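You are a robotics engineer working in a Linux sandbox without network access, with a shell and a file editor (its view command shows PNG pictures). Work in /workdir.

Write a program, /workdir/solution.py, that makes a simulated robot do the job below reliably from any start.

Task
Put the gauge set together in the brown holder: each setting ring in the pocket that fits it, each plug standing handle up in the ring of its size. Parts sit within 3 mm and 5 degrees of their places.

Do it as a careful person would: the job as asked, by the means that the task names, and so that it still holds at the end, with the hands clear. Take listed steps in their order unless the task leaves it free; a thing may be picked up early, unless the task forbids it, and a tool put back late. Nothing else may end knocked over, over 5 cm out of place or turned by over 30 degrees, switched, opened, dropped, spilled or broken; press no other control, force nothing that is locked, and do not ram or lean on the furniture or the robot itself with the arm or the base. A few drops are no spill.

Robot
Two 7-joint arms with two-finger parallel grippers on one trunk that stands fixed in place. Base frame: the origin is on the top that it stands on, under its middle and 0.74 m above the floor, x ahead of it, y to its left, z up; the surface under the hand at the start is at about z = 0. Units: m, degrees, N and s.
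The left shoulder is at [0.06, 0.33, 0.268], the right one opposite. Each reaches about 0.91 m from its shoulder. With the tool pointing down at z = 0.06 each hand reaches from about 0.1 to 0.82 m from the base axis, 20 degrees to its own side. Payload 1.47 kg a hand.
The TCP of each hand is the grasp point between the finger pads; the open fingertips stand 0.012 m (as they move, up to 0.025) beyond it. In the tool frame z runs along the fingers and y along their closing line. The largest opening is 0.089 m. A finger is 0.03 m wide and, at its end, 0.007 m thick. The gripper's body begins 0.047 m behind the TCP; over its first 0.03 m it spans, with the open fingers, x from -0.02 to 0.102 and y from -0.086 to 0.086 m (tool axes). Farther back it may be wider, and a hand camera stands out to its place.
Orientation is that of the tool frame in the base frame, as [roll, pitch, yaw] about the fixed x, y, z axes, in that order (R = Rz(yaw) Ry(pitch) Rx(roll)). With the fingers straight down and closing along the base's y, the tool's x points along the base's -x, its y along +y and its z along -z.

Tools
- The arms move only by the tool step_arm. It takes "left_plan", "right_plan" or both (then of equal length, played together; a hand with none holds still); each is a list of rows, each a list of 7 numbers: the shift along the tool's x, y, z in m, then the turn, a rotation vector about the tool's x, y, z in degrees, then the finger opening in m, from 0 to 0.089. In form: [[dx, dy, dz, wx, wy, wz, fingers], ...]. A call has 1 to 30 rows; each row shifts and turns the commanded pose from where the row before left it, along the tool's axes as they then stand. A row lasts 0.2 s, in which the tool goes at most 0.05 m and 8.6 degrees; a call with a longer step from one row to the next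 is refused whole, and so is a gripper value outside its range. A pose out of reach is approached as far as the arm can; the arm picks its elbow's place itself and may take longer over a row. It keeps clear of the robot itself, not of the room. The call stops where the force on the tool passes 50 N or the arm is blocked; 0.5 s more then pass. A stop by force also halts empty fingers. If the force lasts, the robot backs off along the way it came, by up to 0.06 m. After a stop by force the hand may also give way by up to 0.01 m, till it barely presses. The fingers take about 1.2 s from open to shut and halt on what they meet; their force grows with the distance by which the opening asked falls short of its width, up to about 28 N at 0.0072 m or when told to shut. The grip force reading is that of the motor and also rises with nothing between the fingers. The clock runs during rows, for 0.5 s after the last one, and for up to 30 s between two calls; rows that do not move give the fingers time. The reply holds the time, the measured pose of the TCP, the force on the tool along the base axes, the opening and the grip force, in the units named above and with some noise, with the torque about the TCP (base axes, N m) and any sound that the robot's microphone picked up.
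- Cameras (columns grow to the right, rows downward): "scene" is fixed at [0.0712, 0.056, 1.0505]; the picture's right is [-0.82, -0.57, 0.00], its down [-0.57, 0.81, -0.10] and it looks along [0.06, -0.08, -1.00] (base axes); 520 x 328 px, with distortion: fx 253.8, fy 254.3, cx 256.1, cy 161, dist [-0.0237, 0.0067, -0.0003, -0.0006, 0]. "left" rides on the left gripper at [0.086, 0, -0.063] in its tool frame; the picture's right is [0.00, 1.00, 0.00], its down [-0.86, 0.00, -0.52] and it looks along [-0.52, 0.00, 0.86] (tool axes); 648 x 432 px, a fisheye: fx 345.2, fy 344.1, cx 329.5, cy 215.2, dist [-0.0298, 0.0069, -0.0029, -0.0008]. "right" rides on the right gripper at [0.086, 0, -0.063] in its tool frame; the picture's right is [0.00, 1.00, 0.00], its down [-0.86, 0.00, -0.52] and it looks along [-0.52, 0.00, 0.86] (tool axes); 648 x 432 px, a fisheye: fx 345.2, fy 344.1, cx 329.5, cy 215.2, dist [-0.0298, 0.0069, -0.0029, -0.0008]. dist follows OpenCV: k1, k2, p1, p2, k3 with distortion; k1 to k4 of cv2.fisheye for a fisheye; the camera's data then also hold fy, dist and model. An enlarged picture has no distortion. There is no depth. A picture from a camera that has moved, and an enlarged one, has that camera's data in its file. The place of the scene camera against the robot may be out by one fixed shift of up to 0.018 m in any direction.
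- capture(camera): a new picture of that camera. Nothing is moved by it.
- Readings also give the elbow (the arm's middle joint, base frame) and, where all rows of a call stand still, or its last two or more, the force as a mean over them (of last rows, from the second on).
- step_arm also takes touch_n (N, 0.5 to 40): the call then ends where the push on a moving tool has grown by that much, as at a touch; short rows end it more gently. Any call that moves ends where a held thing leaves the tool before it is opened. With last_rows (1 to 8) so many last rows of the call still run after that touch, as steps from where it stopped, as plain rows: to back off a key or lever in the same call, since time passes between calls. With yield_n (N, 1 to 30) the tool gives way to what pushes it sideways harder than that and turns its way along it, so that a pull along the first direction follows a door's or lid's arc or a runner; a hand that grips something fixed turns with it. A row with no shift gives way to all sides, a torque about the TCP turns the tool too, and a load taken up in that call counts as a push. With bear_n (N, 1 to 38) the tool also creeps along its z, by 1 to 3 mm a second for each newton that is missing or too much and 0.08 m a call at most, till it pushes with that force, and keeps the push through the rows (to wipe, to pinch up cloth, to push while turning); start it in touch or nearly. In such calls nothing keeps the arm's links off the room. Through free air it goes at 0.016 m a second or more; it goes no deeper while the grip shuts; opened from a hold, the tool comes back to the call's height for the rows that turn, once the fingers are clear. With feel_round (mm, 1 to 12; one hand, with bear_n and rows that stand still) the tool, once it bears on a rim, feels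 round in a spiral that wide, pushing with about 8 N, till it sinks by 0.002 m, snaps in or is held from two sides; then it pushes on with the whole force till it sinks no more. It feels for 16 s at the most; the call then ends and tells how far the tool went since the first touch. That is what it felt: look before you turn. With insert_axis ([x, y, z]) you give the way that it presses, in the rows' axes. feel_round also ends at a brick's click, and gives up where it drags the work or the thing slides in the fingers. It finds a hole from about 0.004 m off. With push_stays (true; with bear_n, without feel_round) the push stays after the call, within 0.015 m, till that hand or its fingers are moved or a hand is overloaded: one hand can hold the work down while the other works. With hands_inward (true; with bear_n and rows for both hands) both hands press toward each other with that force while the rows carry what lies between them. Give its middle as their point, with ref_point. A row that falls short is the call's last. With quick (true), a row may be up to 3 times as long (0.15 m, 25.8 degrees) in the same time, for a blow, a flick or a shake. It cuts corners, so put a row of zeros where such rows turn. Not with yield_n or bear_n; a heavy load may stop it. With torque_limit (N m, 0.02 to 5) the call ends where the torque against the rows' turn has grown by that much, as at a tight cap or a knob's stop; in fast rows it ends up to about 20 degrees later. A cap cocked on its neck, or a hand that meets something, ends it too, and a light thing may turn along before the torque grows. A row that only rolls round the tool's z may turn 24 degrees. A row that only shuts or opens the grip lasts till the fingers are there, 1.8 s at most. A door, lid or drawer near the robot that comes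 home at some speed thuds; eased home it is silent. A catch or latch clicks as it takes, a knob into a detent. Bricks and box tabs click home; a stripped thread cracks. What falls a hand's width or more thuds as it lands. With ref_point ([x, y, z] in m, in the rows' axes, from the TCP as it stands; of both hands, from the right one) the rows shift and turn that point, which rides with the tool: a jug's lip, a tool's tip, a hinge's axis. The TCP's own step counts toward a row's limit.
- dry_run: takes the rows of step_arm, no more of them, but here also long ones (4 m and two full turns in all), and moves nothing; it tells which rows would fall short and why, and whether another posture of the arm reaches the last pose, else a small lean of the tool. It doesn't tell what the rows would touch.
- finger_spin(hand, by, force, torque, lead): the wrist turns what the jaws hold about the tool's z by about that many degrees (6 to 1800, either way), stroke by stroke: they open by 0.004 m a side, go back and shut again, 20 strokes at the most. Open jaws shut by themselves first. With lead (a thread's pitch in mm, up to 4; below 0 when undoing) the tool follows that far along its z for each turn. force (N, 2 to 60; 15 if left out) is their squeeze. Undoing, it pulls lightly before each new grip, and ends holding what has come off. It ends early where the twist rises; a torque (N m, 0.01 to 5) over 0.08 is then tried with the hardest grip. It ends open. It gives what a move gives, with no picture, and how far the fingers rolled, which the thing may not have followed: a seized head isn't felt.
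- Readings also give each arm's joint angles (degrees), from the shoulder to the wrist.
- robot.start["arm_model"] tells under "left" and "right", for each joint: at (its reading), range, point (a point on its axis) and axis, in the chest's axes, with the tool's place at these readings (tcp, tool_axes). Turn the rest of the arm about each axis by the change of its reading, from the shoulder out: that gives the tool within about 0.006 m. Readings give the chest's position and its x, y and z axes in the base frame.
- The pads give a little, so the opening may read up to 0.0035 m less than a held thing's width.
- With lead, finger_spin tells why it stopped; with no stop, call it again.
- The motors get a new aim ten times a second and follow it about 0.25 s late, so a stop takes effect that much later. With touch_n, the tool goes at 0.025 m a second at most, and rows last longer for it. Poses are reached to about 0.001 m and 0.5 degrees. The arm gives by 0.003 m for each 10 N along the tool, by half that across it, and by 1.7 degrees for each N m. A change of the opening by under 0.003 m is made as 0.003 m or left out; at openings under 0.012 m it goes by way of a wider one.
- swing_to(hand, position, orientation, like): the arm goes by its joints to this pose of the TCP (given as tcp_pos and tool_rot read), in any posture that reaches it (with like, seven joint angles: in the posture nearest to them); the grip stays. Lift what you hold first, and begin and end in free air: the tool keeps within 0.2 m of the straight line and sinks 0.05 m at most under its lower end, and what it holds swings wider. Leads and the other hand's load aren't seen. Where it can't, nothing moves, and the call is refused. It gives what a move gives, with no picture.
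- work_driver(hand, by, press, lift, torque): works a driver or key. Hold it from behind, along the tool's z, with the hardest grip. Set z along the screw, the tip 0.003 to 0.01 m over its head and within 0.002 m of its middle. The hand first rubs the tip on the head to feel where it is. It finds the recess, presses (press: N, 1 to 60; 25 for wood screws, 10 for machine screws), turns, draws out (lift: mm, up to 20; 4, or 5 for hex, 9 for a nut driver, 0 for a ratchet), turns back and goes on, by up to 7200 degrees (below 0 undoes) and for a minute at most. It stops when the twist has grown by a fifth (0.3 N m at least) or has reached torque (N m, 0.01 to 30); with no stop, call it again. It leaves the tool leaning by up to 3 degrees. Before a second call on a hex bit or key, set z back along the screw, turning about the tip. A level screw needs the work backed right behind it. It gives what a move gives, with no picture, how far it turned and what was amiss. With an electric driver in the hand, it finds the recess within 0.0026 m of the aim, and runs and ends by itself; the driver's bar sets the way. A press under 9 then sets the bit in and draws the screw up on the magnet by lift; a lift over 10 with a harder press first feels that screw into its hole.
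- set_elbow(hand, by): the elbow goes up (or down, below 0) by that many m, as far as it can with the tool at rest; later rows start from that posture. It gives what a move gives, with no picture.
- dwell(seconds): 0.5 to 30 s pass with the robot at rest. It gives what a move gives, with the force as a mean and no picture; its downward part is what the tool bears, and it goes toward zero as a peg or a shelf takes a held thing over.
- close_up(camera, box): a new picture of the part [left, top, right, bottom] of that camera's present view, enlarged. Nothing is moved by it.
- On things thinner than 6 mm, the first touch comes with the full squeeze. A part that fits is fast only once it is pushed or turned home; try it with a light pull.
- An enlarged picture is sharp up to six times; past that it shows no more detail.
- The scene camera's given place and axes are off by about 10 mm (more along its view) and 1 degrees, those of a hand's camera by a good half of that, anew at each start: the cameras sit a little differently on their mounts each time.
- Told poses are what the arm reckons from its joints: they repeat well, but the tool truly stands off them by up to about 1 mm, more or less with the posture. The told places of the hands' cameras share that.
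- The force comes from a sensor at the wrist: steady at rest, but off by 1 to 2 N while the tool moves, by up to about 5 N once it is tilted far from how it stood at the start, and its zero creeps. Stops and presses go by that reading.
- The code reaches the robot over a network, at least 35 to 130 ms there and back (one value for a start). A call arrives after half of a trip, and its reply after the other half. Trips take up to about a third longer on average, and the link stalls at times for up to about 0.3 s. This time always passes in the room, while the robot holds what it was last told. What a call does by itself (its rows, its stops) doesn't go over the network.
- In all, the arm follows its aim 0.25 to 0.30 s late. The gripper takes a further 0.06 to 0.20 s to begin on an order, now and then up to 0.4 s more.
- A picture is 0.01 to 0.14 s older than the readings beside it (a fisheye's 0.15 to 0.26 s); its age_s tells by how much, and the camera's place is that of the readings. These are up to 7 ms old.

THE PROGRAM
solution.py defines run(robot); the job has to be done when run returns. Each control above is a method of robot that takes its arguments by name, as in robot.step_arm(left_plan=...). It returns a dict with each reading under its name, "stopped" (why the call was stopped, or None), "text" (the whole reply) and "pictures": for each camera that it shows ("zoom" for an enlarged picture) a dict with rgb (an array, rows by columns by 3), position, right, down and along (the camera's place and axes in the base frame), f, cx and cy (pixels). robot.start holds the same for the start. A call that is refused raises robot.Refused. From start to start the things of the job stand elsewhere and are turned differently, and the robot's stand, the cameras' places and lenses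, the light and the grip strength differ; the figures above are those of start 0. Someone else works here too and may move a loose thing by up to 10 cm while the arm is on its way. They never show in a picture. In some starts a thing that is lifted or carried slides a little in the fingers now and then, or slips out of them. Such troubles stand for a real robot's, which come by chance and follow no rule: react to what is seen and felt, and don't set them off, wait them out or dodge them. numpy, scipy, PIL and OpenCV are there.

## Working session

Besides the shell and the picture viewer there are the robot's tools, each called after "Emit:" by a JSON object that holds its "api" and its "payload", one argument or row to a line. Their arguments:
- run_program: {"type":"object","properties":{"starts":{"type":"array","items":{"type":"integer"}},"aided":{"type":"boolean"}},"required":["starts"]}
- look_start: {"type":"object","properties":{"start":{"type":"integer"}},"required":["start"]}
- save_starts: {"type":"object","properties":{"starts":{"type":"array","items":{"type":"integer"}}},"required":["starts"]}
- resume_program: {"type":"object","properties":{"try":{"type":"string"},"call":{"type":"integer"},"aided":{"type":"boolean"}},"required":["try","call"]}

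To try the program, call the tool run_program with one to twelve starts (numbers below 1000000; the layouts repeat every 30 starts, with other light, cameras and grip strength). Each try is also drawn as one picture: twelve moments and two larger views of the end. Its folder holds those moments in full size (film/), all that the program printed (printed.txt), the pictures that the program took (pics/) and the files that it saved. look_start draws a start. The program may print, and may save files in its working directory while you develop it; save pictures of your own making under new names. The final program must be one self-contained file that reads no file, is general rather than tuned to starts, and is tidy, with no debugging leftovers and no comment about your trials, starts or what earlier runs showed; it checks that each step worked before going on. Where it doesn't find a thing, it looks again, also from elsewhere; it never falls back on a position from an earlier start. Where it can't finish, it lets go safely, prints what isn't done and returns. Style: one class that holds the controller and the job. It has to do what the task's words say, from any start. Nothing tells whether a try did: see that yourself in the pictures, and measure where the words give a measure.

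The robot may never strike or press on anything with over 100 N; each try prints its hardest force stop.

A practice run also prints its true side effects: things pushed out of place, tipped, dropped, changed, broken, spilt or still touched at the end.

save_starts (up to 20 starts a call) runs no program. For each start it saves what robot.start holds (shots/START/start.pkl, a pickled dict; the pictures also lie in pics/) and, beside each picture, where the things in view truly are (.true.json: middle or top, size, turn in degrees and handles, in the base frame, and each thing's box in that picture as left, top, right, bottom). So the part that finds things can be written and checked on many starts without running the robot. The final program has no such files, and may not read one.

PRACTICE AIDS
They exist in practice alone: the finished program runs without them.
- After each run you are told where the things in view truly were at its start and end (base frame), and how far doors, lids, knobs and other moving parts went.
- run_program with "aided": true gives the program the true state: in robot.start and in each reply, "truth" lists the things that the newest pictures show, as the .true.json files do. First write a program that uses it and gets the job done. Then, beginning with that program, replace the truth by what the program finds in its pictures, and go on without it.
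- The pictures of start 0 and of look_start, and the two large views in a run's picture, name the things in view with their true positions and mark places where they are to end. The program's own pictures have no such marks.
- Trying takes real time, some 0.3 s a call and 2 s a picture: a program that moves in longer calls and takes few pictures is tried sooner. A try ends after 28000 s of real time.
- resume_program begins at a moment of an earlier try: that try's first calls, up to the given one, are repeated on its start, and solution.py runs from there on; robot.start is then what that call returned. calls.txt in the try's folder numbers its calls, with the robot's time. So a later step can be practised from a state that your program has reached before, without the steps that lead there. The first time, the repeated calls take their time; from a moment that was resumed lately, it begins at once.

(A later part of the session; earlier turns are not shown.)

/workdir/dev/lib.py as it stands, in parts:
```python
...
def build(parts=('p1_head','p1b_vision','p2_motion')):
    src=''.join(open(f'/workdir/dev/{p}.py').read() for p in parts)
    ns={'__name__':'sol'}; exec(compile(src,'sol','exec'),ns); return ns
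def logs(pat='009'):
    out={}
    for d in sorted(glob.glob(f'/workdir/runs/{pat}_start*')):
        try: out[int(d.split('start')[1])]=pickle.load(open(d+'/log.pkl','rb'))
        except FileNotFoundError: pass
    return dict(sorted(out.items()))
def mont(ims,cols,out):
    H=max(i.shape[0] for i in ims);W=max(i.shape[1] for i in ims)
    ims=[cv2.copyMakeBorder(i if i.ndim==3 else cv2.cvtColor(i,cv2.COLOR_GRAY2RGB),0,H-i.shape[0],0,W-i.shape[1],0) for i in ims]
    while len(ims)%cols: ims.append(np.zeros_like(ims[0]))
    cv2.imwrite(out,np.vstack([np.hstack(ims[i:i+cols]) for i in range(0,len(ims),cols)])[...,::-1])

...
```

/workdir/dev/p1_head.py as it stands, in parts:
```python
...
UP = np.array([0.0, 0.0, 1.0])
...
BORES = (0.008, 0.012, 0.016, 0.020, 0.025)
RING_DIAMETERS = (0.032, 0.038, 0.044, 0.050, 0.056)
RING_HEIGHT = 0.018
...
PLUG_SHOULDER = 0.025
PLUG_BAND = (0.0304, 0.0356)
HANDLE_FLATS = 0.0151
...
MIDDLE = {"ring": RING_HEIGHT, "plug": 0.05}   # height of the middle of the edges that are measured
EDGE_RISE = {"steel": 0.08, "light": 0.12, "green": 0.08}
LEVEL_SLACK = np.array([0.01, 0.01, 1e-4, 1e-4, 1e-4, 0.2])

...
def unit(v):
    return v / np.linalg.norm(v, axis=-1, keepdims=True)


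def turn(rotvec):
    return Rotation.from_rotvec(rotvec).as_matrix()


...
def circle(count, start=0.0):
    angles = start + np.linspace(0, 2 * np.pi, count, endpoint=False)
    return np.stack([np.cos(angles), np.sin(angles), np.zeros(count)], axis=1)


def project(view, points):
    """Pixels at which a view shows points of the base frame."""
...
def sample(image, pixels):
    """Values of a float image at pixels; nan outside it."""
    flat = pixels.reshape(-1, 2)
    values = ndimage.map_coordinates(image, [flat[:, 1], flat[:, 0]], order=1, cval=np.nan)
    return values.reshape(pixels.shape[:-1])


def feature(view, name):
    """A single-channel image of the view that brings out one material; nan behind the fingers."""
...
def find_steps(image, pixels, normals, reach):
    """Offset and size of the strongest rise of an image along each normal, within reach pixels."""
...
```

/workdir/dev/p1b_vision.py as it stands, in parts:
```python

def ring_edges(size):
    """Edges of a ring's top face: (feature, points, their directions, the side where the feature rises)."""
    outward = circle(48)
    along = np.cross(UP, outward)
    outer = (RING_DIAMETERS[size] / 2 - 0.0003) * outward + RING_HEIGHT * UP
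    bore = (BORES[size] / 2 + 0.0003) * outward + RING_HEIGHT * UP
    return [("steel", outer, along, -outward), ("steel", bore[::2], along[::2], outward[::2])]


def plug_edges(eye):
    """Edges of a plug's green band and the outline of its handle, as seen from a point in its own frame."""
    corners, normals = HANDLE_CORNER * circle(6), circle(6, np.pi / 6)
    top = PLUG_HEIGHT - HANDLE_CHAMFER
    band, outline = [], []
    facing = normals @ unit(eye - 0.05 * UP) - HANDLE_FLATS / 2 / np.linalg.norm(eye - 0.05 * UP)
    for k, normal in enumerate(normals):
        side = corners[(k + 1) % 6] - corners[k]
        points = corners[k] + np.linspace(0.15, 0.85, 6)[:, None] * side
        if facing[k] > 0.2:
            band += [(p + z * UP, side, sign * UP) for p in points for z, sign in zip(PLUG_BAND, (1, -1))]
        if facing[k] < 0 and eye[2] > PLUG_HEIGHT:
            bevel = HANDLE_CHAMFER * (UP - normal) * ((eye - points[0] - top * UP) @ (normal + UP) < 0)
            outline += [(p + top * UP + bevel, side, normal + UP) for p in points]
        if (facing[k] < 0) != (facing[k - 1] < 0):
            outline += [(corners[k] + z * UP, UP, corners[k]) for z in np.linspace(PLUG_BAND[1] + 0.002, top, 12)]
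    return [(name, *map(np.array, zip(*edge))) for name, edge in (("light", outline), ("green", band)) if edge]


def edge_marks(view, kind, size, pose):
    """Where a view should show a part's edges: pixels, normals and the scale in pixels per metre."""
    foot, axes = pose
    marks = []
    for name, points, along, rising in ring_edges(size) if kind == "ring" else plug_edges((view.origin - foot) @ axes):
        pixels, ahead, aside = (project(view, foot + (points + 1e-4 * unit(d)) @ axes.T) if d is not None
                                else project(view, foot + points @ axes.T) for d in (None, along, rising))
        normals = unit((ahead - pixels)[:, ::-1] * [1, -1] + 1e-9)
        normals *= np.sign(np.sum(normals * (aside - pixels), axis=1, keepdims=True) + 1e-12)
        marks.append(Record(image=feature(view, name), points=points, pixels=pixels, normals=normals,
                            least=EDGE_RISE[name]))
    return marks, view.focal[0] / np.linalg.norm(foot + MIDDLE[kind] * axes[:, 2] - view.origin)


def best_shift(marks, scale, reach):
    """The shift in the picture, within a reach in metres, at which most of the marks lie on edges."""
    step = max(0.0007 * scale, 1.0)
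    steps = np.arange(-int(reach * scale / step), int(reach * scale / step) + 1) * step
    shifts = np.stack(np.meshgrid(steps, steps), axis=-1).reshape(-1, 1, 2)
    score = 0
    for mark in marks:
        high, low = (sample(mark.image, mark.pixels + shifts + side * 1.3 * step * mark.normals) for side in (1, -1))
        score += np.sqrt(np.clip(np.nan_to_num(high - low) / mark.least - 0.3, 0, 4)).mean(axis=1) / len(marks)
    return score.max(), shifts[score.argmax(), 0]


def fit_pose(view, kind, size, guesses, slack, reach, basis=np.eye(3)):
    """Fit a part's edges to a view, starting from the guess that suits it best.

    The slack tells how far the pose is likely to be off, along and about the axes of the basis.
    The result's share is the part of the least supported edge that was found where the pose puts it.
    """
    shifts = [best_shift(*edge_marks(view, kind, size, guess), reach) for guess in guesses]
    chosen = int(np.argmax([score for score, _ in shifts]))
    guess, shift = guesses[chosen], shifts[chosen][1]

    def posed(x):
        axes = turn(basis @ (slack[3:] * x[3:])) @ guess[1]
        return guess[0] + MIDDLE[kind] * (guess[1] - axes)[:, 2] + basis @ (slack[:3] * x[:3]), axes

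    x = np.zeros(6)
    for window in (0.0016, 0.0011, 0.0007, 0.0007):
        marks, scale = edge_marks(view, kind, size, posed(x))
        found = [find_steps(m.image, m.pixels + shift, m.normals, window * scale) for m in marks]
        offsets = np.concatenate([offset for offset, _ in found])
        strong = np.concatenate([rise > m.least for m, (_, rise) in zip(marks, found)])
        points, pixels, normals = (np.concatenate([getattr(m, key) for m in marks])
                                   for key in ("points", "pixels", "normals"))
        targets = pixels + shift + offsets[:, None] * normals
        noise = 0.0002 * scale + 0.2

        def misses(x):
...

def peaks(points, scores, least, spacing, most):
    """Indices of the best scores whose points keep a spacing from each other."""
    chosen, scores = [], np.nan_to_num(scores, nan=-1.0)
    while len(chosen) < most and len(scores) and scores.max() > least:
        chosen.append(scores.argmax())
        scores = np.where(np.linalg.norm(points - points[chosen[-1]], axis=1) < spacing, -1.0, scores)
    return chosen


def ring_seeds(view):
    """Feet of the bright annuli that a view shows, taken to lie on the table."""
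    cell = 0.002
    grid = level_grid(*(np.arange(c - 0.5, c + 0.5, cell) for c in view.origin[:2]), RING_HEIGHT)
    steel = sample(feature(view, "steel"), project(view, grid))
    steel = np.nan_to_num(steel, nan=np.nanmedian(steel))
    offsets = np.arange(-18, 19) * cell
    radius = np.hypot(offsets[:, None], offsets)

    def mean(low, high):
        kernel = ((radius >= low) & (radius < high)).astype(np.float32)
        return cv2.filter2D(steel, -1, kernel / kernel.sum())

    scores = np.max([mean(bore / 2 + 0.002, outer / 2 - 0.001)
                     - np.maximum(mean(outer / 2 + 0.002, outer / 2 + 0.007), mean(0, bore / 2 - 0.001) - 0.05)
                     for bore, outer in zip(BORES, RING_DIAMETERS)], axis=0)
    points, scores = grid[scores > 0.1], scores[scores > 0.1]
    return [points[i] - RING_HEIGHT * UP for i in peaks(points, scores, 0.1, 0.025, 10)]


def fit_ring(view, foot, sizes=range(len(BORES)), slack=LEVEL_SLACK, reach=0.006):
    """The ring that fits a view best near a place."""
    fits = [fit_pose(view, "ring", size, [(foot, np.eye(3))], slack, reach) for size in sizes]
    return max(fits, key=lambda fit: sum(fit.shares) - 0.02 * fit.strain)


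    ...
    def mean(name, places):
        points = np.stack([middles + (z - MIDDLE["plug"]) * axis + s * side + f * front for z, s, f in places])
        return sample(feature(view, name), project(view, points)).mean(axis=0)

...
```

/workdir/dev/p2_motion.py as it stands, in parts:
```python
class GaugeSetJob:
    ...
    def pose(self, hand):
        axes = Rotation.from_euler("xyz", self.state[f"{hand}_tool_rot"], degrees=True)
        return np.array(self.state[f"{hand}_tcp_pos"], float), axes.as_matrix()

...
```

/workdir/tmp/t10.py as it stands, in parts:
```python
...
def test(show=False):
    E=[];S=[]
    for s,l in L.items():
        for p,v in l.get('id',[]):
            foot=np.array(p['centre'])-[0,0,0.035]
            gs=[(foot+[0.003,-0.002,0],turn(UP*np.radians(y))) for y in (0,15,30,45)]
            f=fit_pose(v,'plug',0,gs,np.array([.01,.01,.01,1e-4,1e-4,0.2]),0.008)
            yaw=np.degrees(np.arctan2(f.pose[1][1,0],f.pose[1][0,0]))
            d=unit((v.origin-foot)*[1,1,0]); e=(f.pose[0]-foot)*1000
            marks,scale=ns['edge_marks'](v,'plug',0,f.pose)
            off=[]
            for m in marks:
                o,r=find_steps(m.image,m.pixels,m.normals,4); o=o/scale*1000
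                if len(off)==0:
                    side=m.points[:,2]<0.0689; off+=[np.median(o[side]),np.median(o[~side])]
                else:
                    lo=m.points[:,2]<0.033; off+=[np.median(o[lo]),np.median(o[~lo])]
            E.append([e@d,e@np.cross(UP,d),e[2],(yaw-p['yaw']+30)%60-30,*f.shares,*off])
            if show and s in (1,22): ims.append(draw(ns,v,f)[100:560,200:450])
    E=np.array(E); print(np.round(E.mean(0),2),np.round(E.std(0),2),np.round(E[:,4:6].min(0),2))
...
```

View /workdir/tmp/a.png

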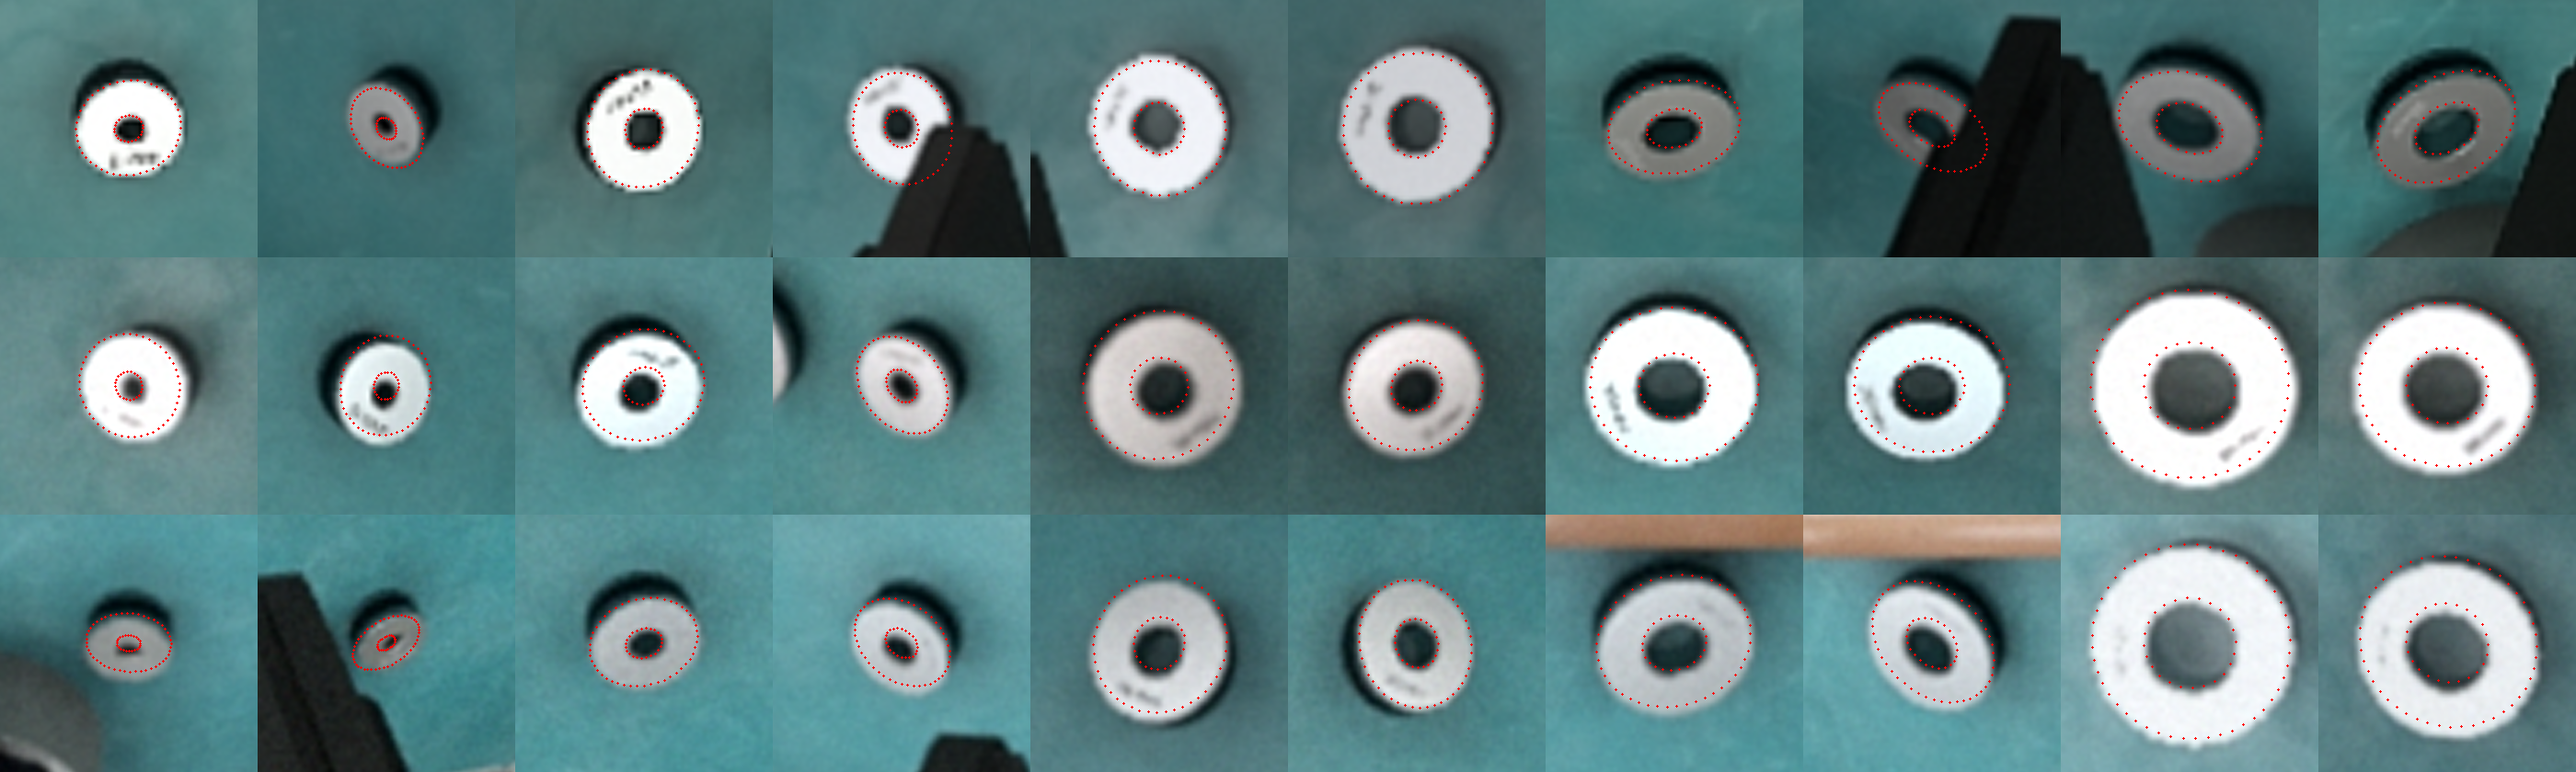

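```bash
cd /workdir && python3 - <<'EOF'
s=open('dev/p1b_vision.py').read()
a=s.index("def ring_edges"); b=s.index("def plug_edges")
s=s[:a]+'''def ring_edges(size):
    """Edges of a ring's top face: (feature, points, their directions, the side where the feature rises)."""
    outward = circle(48)
    along = np.cross(UP, outward)
    outer = (RING_DIAMETERS[size] / 2 - 0.0003) * outward + RING_HEIGHT * UP
    bore = (BORES[size] / 2 + 0.0003) * outward + RING_HEIGHT * UP
    return [("steel", outer, along, -outward), ("steel", bore[::2], along[::2], outward[::2])]


'''+s[b:]
a=s.index("def edge_marks"); b=s.index("def peaks")
s=s[:a]+'''def edge_marks(view, kind, size, pose):
    """Where a view should show a part's edges, and its scale there in pixels per metre."""
    foot, axes = pose
    marks = []
    for name, points, along, rising in ring_edges(size) if kind == "ring" else plug_edges((view.origin - foot) @ axes):
        pixels, ahead, aside = project(view, foot + (points + 1e-4 * np.array([0 * along, unit(along), rising])) @ axes.T)
        normals = unit((ahead - pixels)[:, ::-1] * [1, -1] + 1e-9)
        normals *= np.sign(np.sum(normals * (aside - pixels), axis=1, keepdims=True) + 1e-15)
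        marks.append(Record(name=name, points=points, pixels=pixels, normals=normals))
    return marks, view.focal[0] / np.linalg.norm(foot + MIDDLE[kind] * axes[:, 2] - view.origin)


def best_shift(view, marks, scale, reach):
    """The shift in the picture, within a reach in metres, at which most of the marks lie on edges."""
    step = max(0.0007 * scale, 1.0)
    steps = np.arange(-int(reach * scale / step), int(reach * scale / step) + 1) * step
    shifts = np.stack(np.meshgrid(steps, steps), axis=-1).reshape(-1, 1, 2)
    score = 0
    for mark in marks:
        high, low = (sample(feature(view, mark.name), mark.pixels + shifts + (side * 1.3 * step - BLOOM) * mark.normals)
                     for side in (1, -1))
        rise = np.nan_to_num(high - low) / EDGE_RISE[mark.name]
        score += np.sqrt(np.clip(rise - 0.3, 0, 4)).mean(axis=1) / len(marks)
    return score.max(), shifts[score.argmax(), 0]


def fit_pose(view, kind, size, guesses, slack, reach, basis=np.eye(3)):
    """Fit a part's edges to a view, starting from the guess that suits it best.

    The slack tells how far the pose is likely to be off, along and about the axes of the basis.
    Bright areas spread in a picture, so each feature's bloom is fitted along with the pose.
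    The result's share tells how much of its least supported edge lies where the pose puts it.
    """
    shifts = [best_shift(view, *edge_marks(view, kind, size, guess), reach) for guess in guesses]
    chosen = int(np.argmax([score for score, _ in shifts]))
    guess, shift = guesses[chosen], shifts[chosen][1]

    def posed(x):
        axes = turn(basis @ (slack[3:] * x[3:6])) @ guess[1]
        return guess[0] + MIDDLE[kind] * (guess[1] - axes)[:, 2] + basis @ (slack[:3] * x[:3]), axes

    def misses(x):
        foot, axes = posed(x)
        across = np.sum((project(view, foot + points @ axes.T) - targets) * normals, axis=1)
        return (across - BLOOM - 0.6 * x[blooms]) / (0.0002 * scale + 0.2)

    x, prior = np.zeros(8), 3 * np.eye(8)
    for window in (0.0016, 0.0011, 0.0007, 0.0007):
        marks, scale = edge_marks(view, kind, size, posed(x))
        targets, strong, blooms = [], [], []
        for mark in marks:
            index = 7 if mark.name == "green" else 6
            expected = mark.pixels + shift - (BLOOM + 0.6 * x[index]) * mark.normals
            offsets, rise = find_steps(feature(view, mark.name), expected, mark.normals, window * scale)
            targets += list(expected + offsets[:, None] * mark.normals)
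            strong += list(rise > EDGE_RISE[mark.name])
            blooms += [index] * len(rise)
        points, normals = np.vstack([m.points for m in marks]), np.vstack([m.normals for m in marks])
        targets, weights = np.array(targets), np.array(strong, float)
        for _ in range(5):
            miss = misses(x)
            jacobian = np.array([misses(x + 0.01 * d) - miss for d in np.eye(8)]) / 0.01
            x = x - np.linalg.solve(jacobian * weights @ jacobian.T + prior, jacobian @ (weights * miss) + prior @ x)
            weights = strong / (1 + (misses(x) / 1.5) ** 2)
        shift = 0.0
    shares = [group.mean() for group in np.split(weights > 0.3, np.cumsum([len(m.points) for m in marks])[:-1])]
    return Record(kind=kind, size=size, pose=posed(x), shares=shares, share=min(shares), x=x,
                  quality=weights.mean() - 0.01 * x @ x)


'''+s[b:]
s=s.replace("return max(fits, key=lambda fit: sum(fit.shares) - 0.02 * fit.strain)","return max(fits, key=lambda fit: fit.quality)")
s=s.replace("return [points[i] - RING_HEIGHT * UP for i in","return [(scores[i], points[i] - RING_HEIGHT * UP) for i in")
open('dev/p1b_vision.py','w').write(s)
s=open('dev/p1_head.py').read()
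s=s.replace("LEVEL_SLACK =","BLOOM = 0.8\nLEVEL_SLACK =").replace("(0.0304, 0.0356)","(0.0305, 0.0355)")
open('dev/p1_head.py','w').write(s)
EOF
cat > tmp/t11.py <<'EOF'
import sys; sys.path.insert(0,'dev')
from lib import *
ns=build(); globals().update(ns)
import time
np.set_printoptions(linewidth=200,suppress=True,precision=2)
L=logs(); ims=[]; t=time.time()
for s,l in L.items():
    if 'id' not in l: continue
    rings=[x for x in l['truth'] if 'ring' in x['name']]; plugs=[x for x in l['truth'] if 'plug' in x['name']]
    R={i:[] for i in range(5)}; FP=[]; P={i:[] for i in range(5)}; FPP=[]
    for v in l['survey']:
        for sc,foot in ring_seeds(v):
            f=fit_ring(v,foot)
            d=[np.linalg.norm(f.pose[0][:2]-r['centre'][:2]) for r in rings]; i=int(np.argmin(d))
            if d[i]<0.012:
                ok=abs(RING_DIAMETERS[f.size]-rings[i]['size'][0])<0.001
                R[i].append(f"{'' if ok else 'X'}{f.quality*100:.0f}/{sc*100:.0f}")
            elif f.quality>0.45: FP.append(f"({f.pose[0][0]:.2f},{f.pose[0][1]:.2f}){f.quality*100:.0f}/{sc*100:.0f}")
    print(s,'R',' | '.join(' '.join(x) for x in R.values()),'FP',*FP)
print(time.time()-t)
EOF
python3 tmp/t11.py; sed -i 's/^for band in .*/for band in ((0.031,0.036),(0.0305,0.0355)):/; s/ns\[.edge_marks.\](v/edge_marks(v/; s/find_steps(m.image/find_steps(feature(v,m.name)/; s/\*f.shares,\*off/*f.shares,*f.x[6:],f.quality/' tmp/t10.py; python3 tmp/t10.py
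```

```text
1 R X80/62 91/51 94/50 | X71/31 78/50 | 80/74 90/70 91/67 | X78/56 74/74 | 89/71 82/70 78/68 81/70 75/60 80/61 FP (0.31,0.33)60/38 (0.32,0.44)63/29 (0.31,0.38)62/27
4 R X80/56 86/76 91/79 | X64/45 X82/49 86/80 88/76 26/35 | X77/69 X81/72 91/59 X94/56 86/81 X14/21 | 80/69 | 72/55 61/69 FP (0.12,0.33)53/22 (0.22,-0.04)59/21
6 R X76/39 X78/38 88/60 53/30 86/83 | X78/45 78/73 | X73/58 X81/58 88/71 91/80 X43/42 | 81/82 72/74 78/57 91/71 X79/77 68/66 61/17 | 86/83 86/62 81/67 FP (0.31,0.33)59/35 (0.31,0.44)61/31 (0.31,0.38)57/25 (0.27,-0.09)56/20
10 R X76/29 X76/27 88/55 85/87 | 78/68 86/84 90/83 | 82/65 96/70 97/70 X78/67 79/66 | 79/72 90/79 X66/78 | 79/71 67/60 78/64 80/78 FP (0.17,-0.04)51/20
11 R X82/45 X81/44 91/61 91/64 | 25/30 87/80 92/71 X59/53 X85/53 | X76/51 X29/28 | 81/77 81/79 80/66 X77/71 79/80 77/77 | 77/47 88/81 89/70 53/45 FP (0.26,0.44)61/24 (0.22,-0.09)60/22
15 R X79/40 X79/46 90/56 24/26 | 76/67 58/51 87/62 77/74 | X77/58 | 91/67 | 86/79 80/61 91/68 FP
20 R X81/65 X85/68 93/56 92/56 X90/44 20/19 | 86/67 95/67 94/64 X79/42 30/21 | 85/70 91/69 63/56 X97/60 X77/50 83/52 | 61/44 X74/45 | 89/70 71/53 74/52 FP (0.27,0.43)56/19 (0.22,-0.01)48/17
21 R X85/34 | X18/30 81/75 | X67/63 78/65 95/68 21/26 93/73 | X63/73 83/76 50/53 X82/69 | 77/72 67/68 73/48 76/61 86/83 FP (0.31,0.34)58/34 (0.31,0.28)52/26 (0.31,0.23)57/26 (0.31,0.39)58/26 (0.31,0.28)56/22 (0.31,0.23)57/19
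22 R X77/43 | X75/31 X77/65 | 92/59 62/42 86/77 X34/39 X84/59 | 81/83 84/82 42/33 79/64 77/69 85/70 | 91/74 86/60 79/59 FP (0.46,0.29)45/20 (0.31,0.34)46/35 (0.31,0.22)52/26 (0.31,0.28)52/24 (0.31,0.39)55/22 (0.31,0.28)54/23 (0.31,0.23)53/19
27 R 16/35 47/14 85/76 92/65 75/54 | X77/49 83/68 | 90/74 25/28 92/70 93/72 X80/47 X85/46 | 87/82 76/62 X94/63 | 79/68 84/69 85/57 84/57 83/64 FP (0.26,0.38)53/19
46.110082387924194
[ 0.02 -0.39  0.91 -0.06  0.96  1.    0.19  0.38  0.86] [2.48 0.78 1.71 3.22 0.06 0.01 0.76 0.15 0.08] [0.67 0.92]
2.1862642765045166
(0.031, 0.036) 0.0148 [ 2.46 -0.41  2.51  0.41  0.96  0.99  0.13  0.25  0.87] [2.4  0.8  1.63 3.48 0.08 0.05 0.71 0.14 0.09] [0.57 0.71]
(0.031, 0.036) 0.015 [ 1.91 -0.4   2.1   0.4   0.97  1.    0.21  0.28  0.87] [2.42 0.77 1.66 3.42 0.04 0.01 0.71 0.14 0.07] [0.86 0.96]
(0.031, 0.036) 0.0152 [ 1.33 -0.4   1.68  0.65  0.96  1.    0.36  0.3   0.87] [2.42 0.77 1.67 3.75 0.06 0.02 0.71 0.14 0.07] [0.67 0.92]
(0.0305, 0.0355) 0.0148 [ 0.92 -0.37  1.57 -0.25  0.94  0.99 -0.04  0.34  0.86] [2.49 0.81 1.7  3.14 0.1  0.04 0.7  0.15 0.09] [0.57 0.71]
(0.0305, 0.0355) 0.015 [ 0.34 -0.39  1.14  0.27  0.96  1.    0.07  0.37  0.86] [2.48 0.78 1.7  2.83 0.07 0.01 0.81 0.15 0.08] [0.71 0.92]
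(0.0305, 0.0355) 0.0152 [-0.29 -0.39  0.69 -0.01  0.96  1.    0.28  0.39  0.86] [2.47 0.78 1.7  3.48 0.06 0.02 0.77 0.15 0.08] [0.67 0.92]
```

```bash
cd /workdir && cat > tmp/t13.py <<'EOF'
import sys; sys.path.insert(0,'dev')
from lib import *
ns=build(); globals().update(ns)
np.set_printoptions(linewidth=200,suppress=True,precision=2)
L=logs(); ims=[]
rs=np.arange(0.002,0.015,0.0001); zs=np.arange(0.020,0.031,0.0001)
acc=np.zeros((5,len(zs),len(rs))); side=np.zeros((5,300,len(rs)))
for s,l in L.items():
    for k,(p,v) in enumerate(l.get('id',[])):
        foot=np.array(p['centre'])-[0,0,0.035]
        f=fit_pose(v,'plug',0,[(foot,turn(UP*np.radians(y))) for y in (0,15,30,45)],np.array([.01,.01,.01,1e-4,1e-4,0.2]),0.006)
        foot=f.pose[0]; d=unit((v.origin-foot)*[1,1,0]); t=np.cross(UP,d)
        a=np.radians(np.linspace(-70,70,21)); out=np.cos(a)[:,None]*d+np.sin(a)[:,None]*t
        P=foot+zs[:,None,None,None]*UP+rs[None,:,None,None]*out
        im=feature(v,'light'); val=sample(im,project(v,P))
        acc[k]+=np.abs(np.gradient(val,axis=1)).mean(-1)
        P=foot+np.arange(300)[:,None,None,None]*1e-4*UP+rs[None,:,None,None]*np.array([t,-t])
        val=sample(im,project(v,P)); side[k]+=np.nan_to_num(np.abs(np.gradient(val,axis=1)).mean(-1))
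for k in range(5):
    ims.append(cv2.resize(np.uint8(255*acc[k]/acc[k].max())[::-1],None,fx=3,fy=3))
    print(k,'side peak r',rs[side[k,170:235].mean(0).argmax()]*1000)
for k in range(5): ims.append(cv2.resize(np.uint8(np.clip(500*side[k]/side[k].max(),0,255))[::-1],None,fx=3,fy=1.1))
mont(ims,5,'tmp/a.png')
EOF
python3 tmp/t13.py
```

```text
0 side peak r 4.199999999999997
1 side peak r 4.599999999999995
2 side peak r 7.999999999999989
3 side peak r 7.199999999999991
4 side peak r 11.999999999999982
```

View /workdir/tmp/a.png

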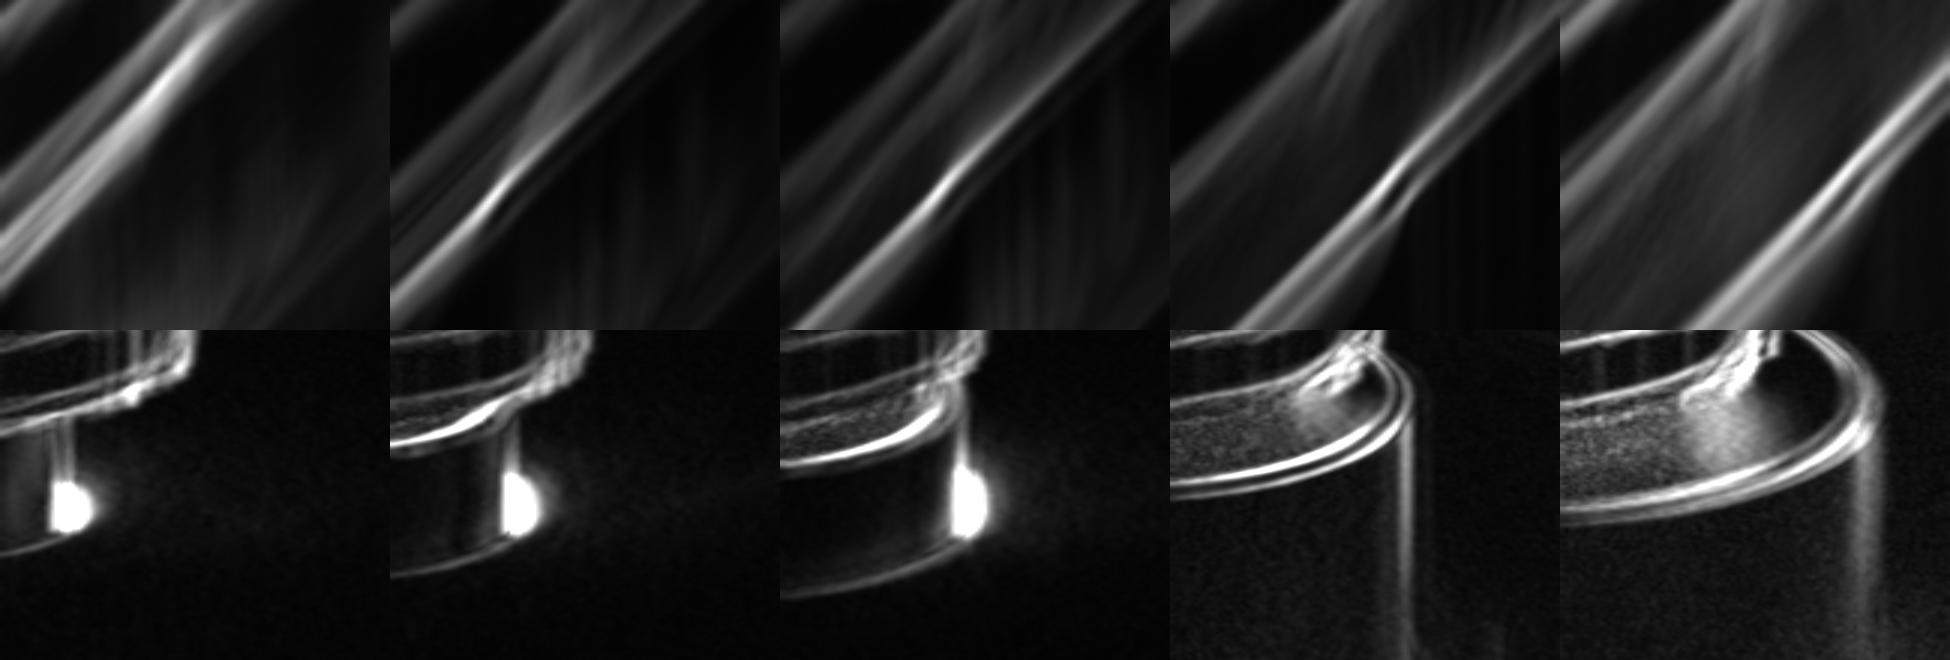

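```bash
cd /workdir && cat >> dev/p1b_vision.py <<'EOF'


def plug_size_evidence(view, pose):
    """For each size, how plainly a view shows both flanks and the shoulder of such a measuring head."""
    foot, axes = pose
    axis = axes[:, 2]
    side = unit(np.cross(axis, view.origin - foot))
    front = np.cross(side, axis)
    angles = np.radians(np.linspace(-75, 75, 25))[:, None]
    arc = np.cos(angles) * front + np.sin(angles) * side
    heights = np.linspace(0.008, 0.020, 25)[:, None] * axis
    channels = [np.log(c + 12) for c in cv2.split(cv2.GaussianBlur(view.rgb.astype(np.float32), (0, 0), 1.0))]

    def contrast(radius, centres, outward):
        radii = radius + np.arange(-0.0009, 0.001, 0.00015)[:, None, None]
        values = np.array([sample(c, project(view, foot + centres + radii * outward)) for c in channels])
        return np.nan_to_num(values[:, 4:] - values[:, :-4])

    evidence = []
    for bore in BORES:
        flanks = [np.linalg.norm(contrast(bore / 2, heights, s * side).mean(axis=2), axis=0).max() for s in (1, -1)]
        shoulder = np.median(np.linalg.norm(contrast(bore / 2 - 0.0003, PLUG_SHOULDER * axis, arc), axis=0).max(axis=0))
        evidence.append([*flanks, shoulder])
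    return np.array(evidence)
EOF
sed -i 's/^PLUG_SHOULDER = .*/PLUG_SHOULDER = 0.0247/' dev/p1_head.py
cat > tmp/t14.py <<'EOF'
import sys; sys.path.insert(0,'dev')
from lib import *
ns=build(); globals().update(ns)
np.set_printoptions(linewidth=200,suppress=True,precision=2)
L=logs(); E=[[] for _ in range(5)]
for s,l in L.items():
    for k,(p,v) in enumerate(l.get('id',[])):
        foot=np.array(p['centre'])-[0,0,0.035]
        f=fit_pose(v,'plug',0,[(foot,turn(UP*np.radians(y))) for y in (0,15,30,45)],np.array([.01,.01,.01,1e-4,1e-4,0.2]),0.006)
        e=plug_size_evidence(v,f.pose); E[k].append(np.c_[e[:,:2].min(1),e[:,:2].max(1),e[:,2]])
for k in range(5):
    e=np.array(E[k]); print('true',k)
    for j,n in enumerate(('minflank','maxflank','arc')): print('  ',n,'min',e[:,:,j].min(0),'med',np.median(e[:,:,j],0),'max',e[:,:,j].max(0))
EOF
python3 tmp/t14.py
```

```text
true 0
   minflank min [0.37 0.09 0.02 0.03 0.01] med [0.56 0.13 0.04 0.04 0.03] max [0.68 0.19 0.09 0.05 0.04]
   maxflank min [0.63 0.15 0.06 0.05 0.03] med [0.73 0.2  0.08 0.07 0.05] max [1.33 0.31 0.1  0.09 0.06]
   arc min [0.55 0.45 0.03 0.04 0.04] med [1.15 0.61 0.04 0.06 0.07] max [1.35 1.04 0.07 0.09 0.12]
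true 1
   minflank min [0.02 0.53 0.09 0.03 0.03] med [0.05 0.67 0.12 0.04 0.03] max [0.09 0.81 0.22 0.06 0.04]
   maxflank min [0.03 0.69 0.16 0.06 0.05] med [0.08 0.82 0.21 0.08 0.06] max [0.18 1.05 0.24 0.1  0.08]
   arc min [0.35 1.64 0.06 0.03 0.05] med [0.47 1.95 0.18 0.05 0.07] max [0.53 2.29 0.27 0.08 0.1 ]
true 2
   minflank min [0.04 0.04 0.8  0.07 0.03] med [0.06 0.09 0.91 0.14 0.04] max [0.1  0.11 1.06 0.2  0.06]
   maxflank min [0.06 0.06 0.85 0.19 0.06] med [0.1  0.11 1.01 0.24 0.08] max [0.11 0.16 1.38 0.47 0.13]
   arc min [0.38 0.2  1.95 0.04 0.04] med [0.57 0.3  2.31 0.09 0.07] max [0.7  0.53 2.43 0.22 0.09]
true 3
   minflank min [0.04 0.05 0.07 0.34 0.01] med [0.05 0.08 0.12 0.42 0.01] max [0.09 0.26 0.19 0.58 0.02]
   maxflank min [0.06 0.06 0.11 0.52 0.01] med [0.09 0.1  0.15 0.66 0.02] max [0.15 0.27 0.29 0.74 0.03]
   arc min [0.3  0.17 0.26 1.47 0.04] med [0.33 0.24 0.3  1.86 0.06] max [0.52 0.37 0.46 2.31 0.14]
true 4
   minflank min [0.03 0.05 0.05 0.04 0.31] med [0.06 0.12 0.1  0.09 0.37] max [0.09 0.21 0.21 0.14 0.64]
   maxflank min [0.05 0.09 0.09 0.07 0.44] med [0.11 0.14 0.15 0.17 0.55] max [0.14 0.24 0.29 0.23 0.72]
   arc min [0.29 0.16 0.25 0.15 0.76] med [0.49 0.26 0.34 0.28 1.31] max [0.6  0.34 0.5  0.42 1.52]
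```

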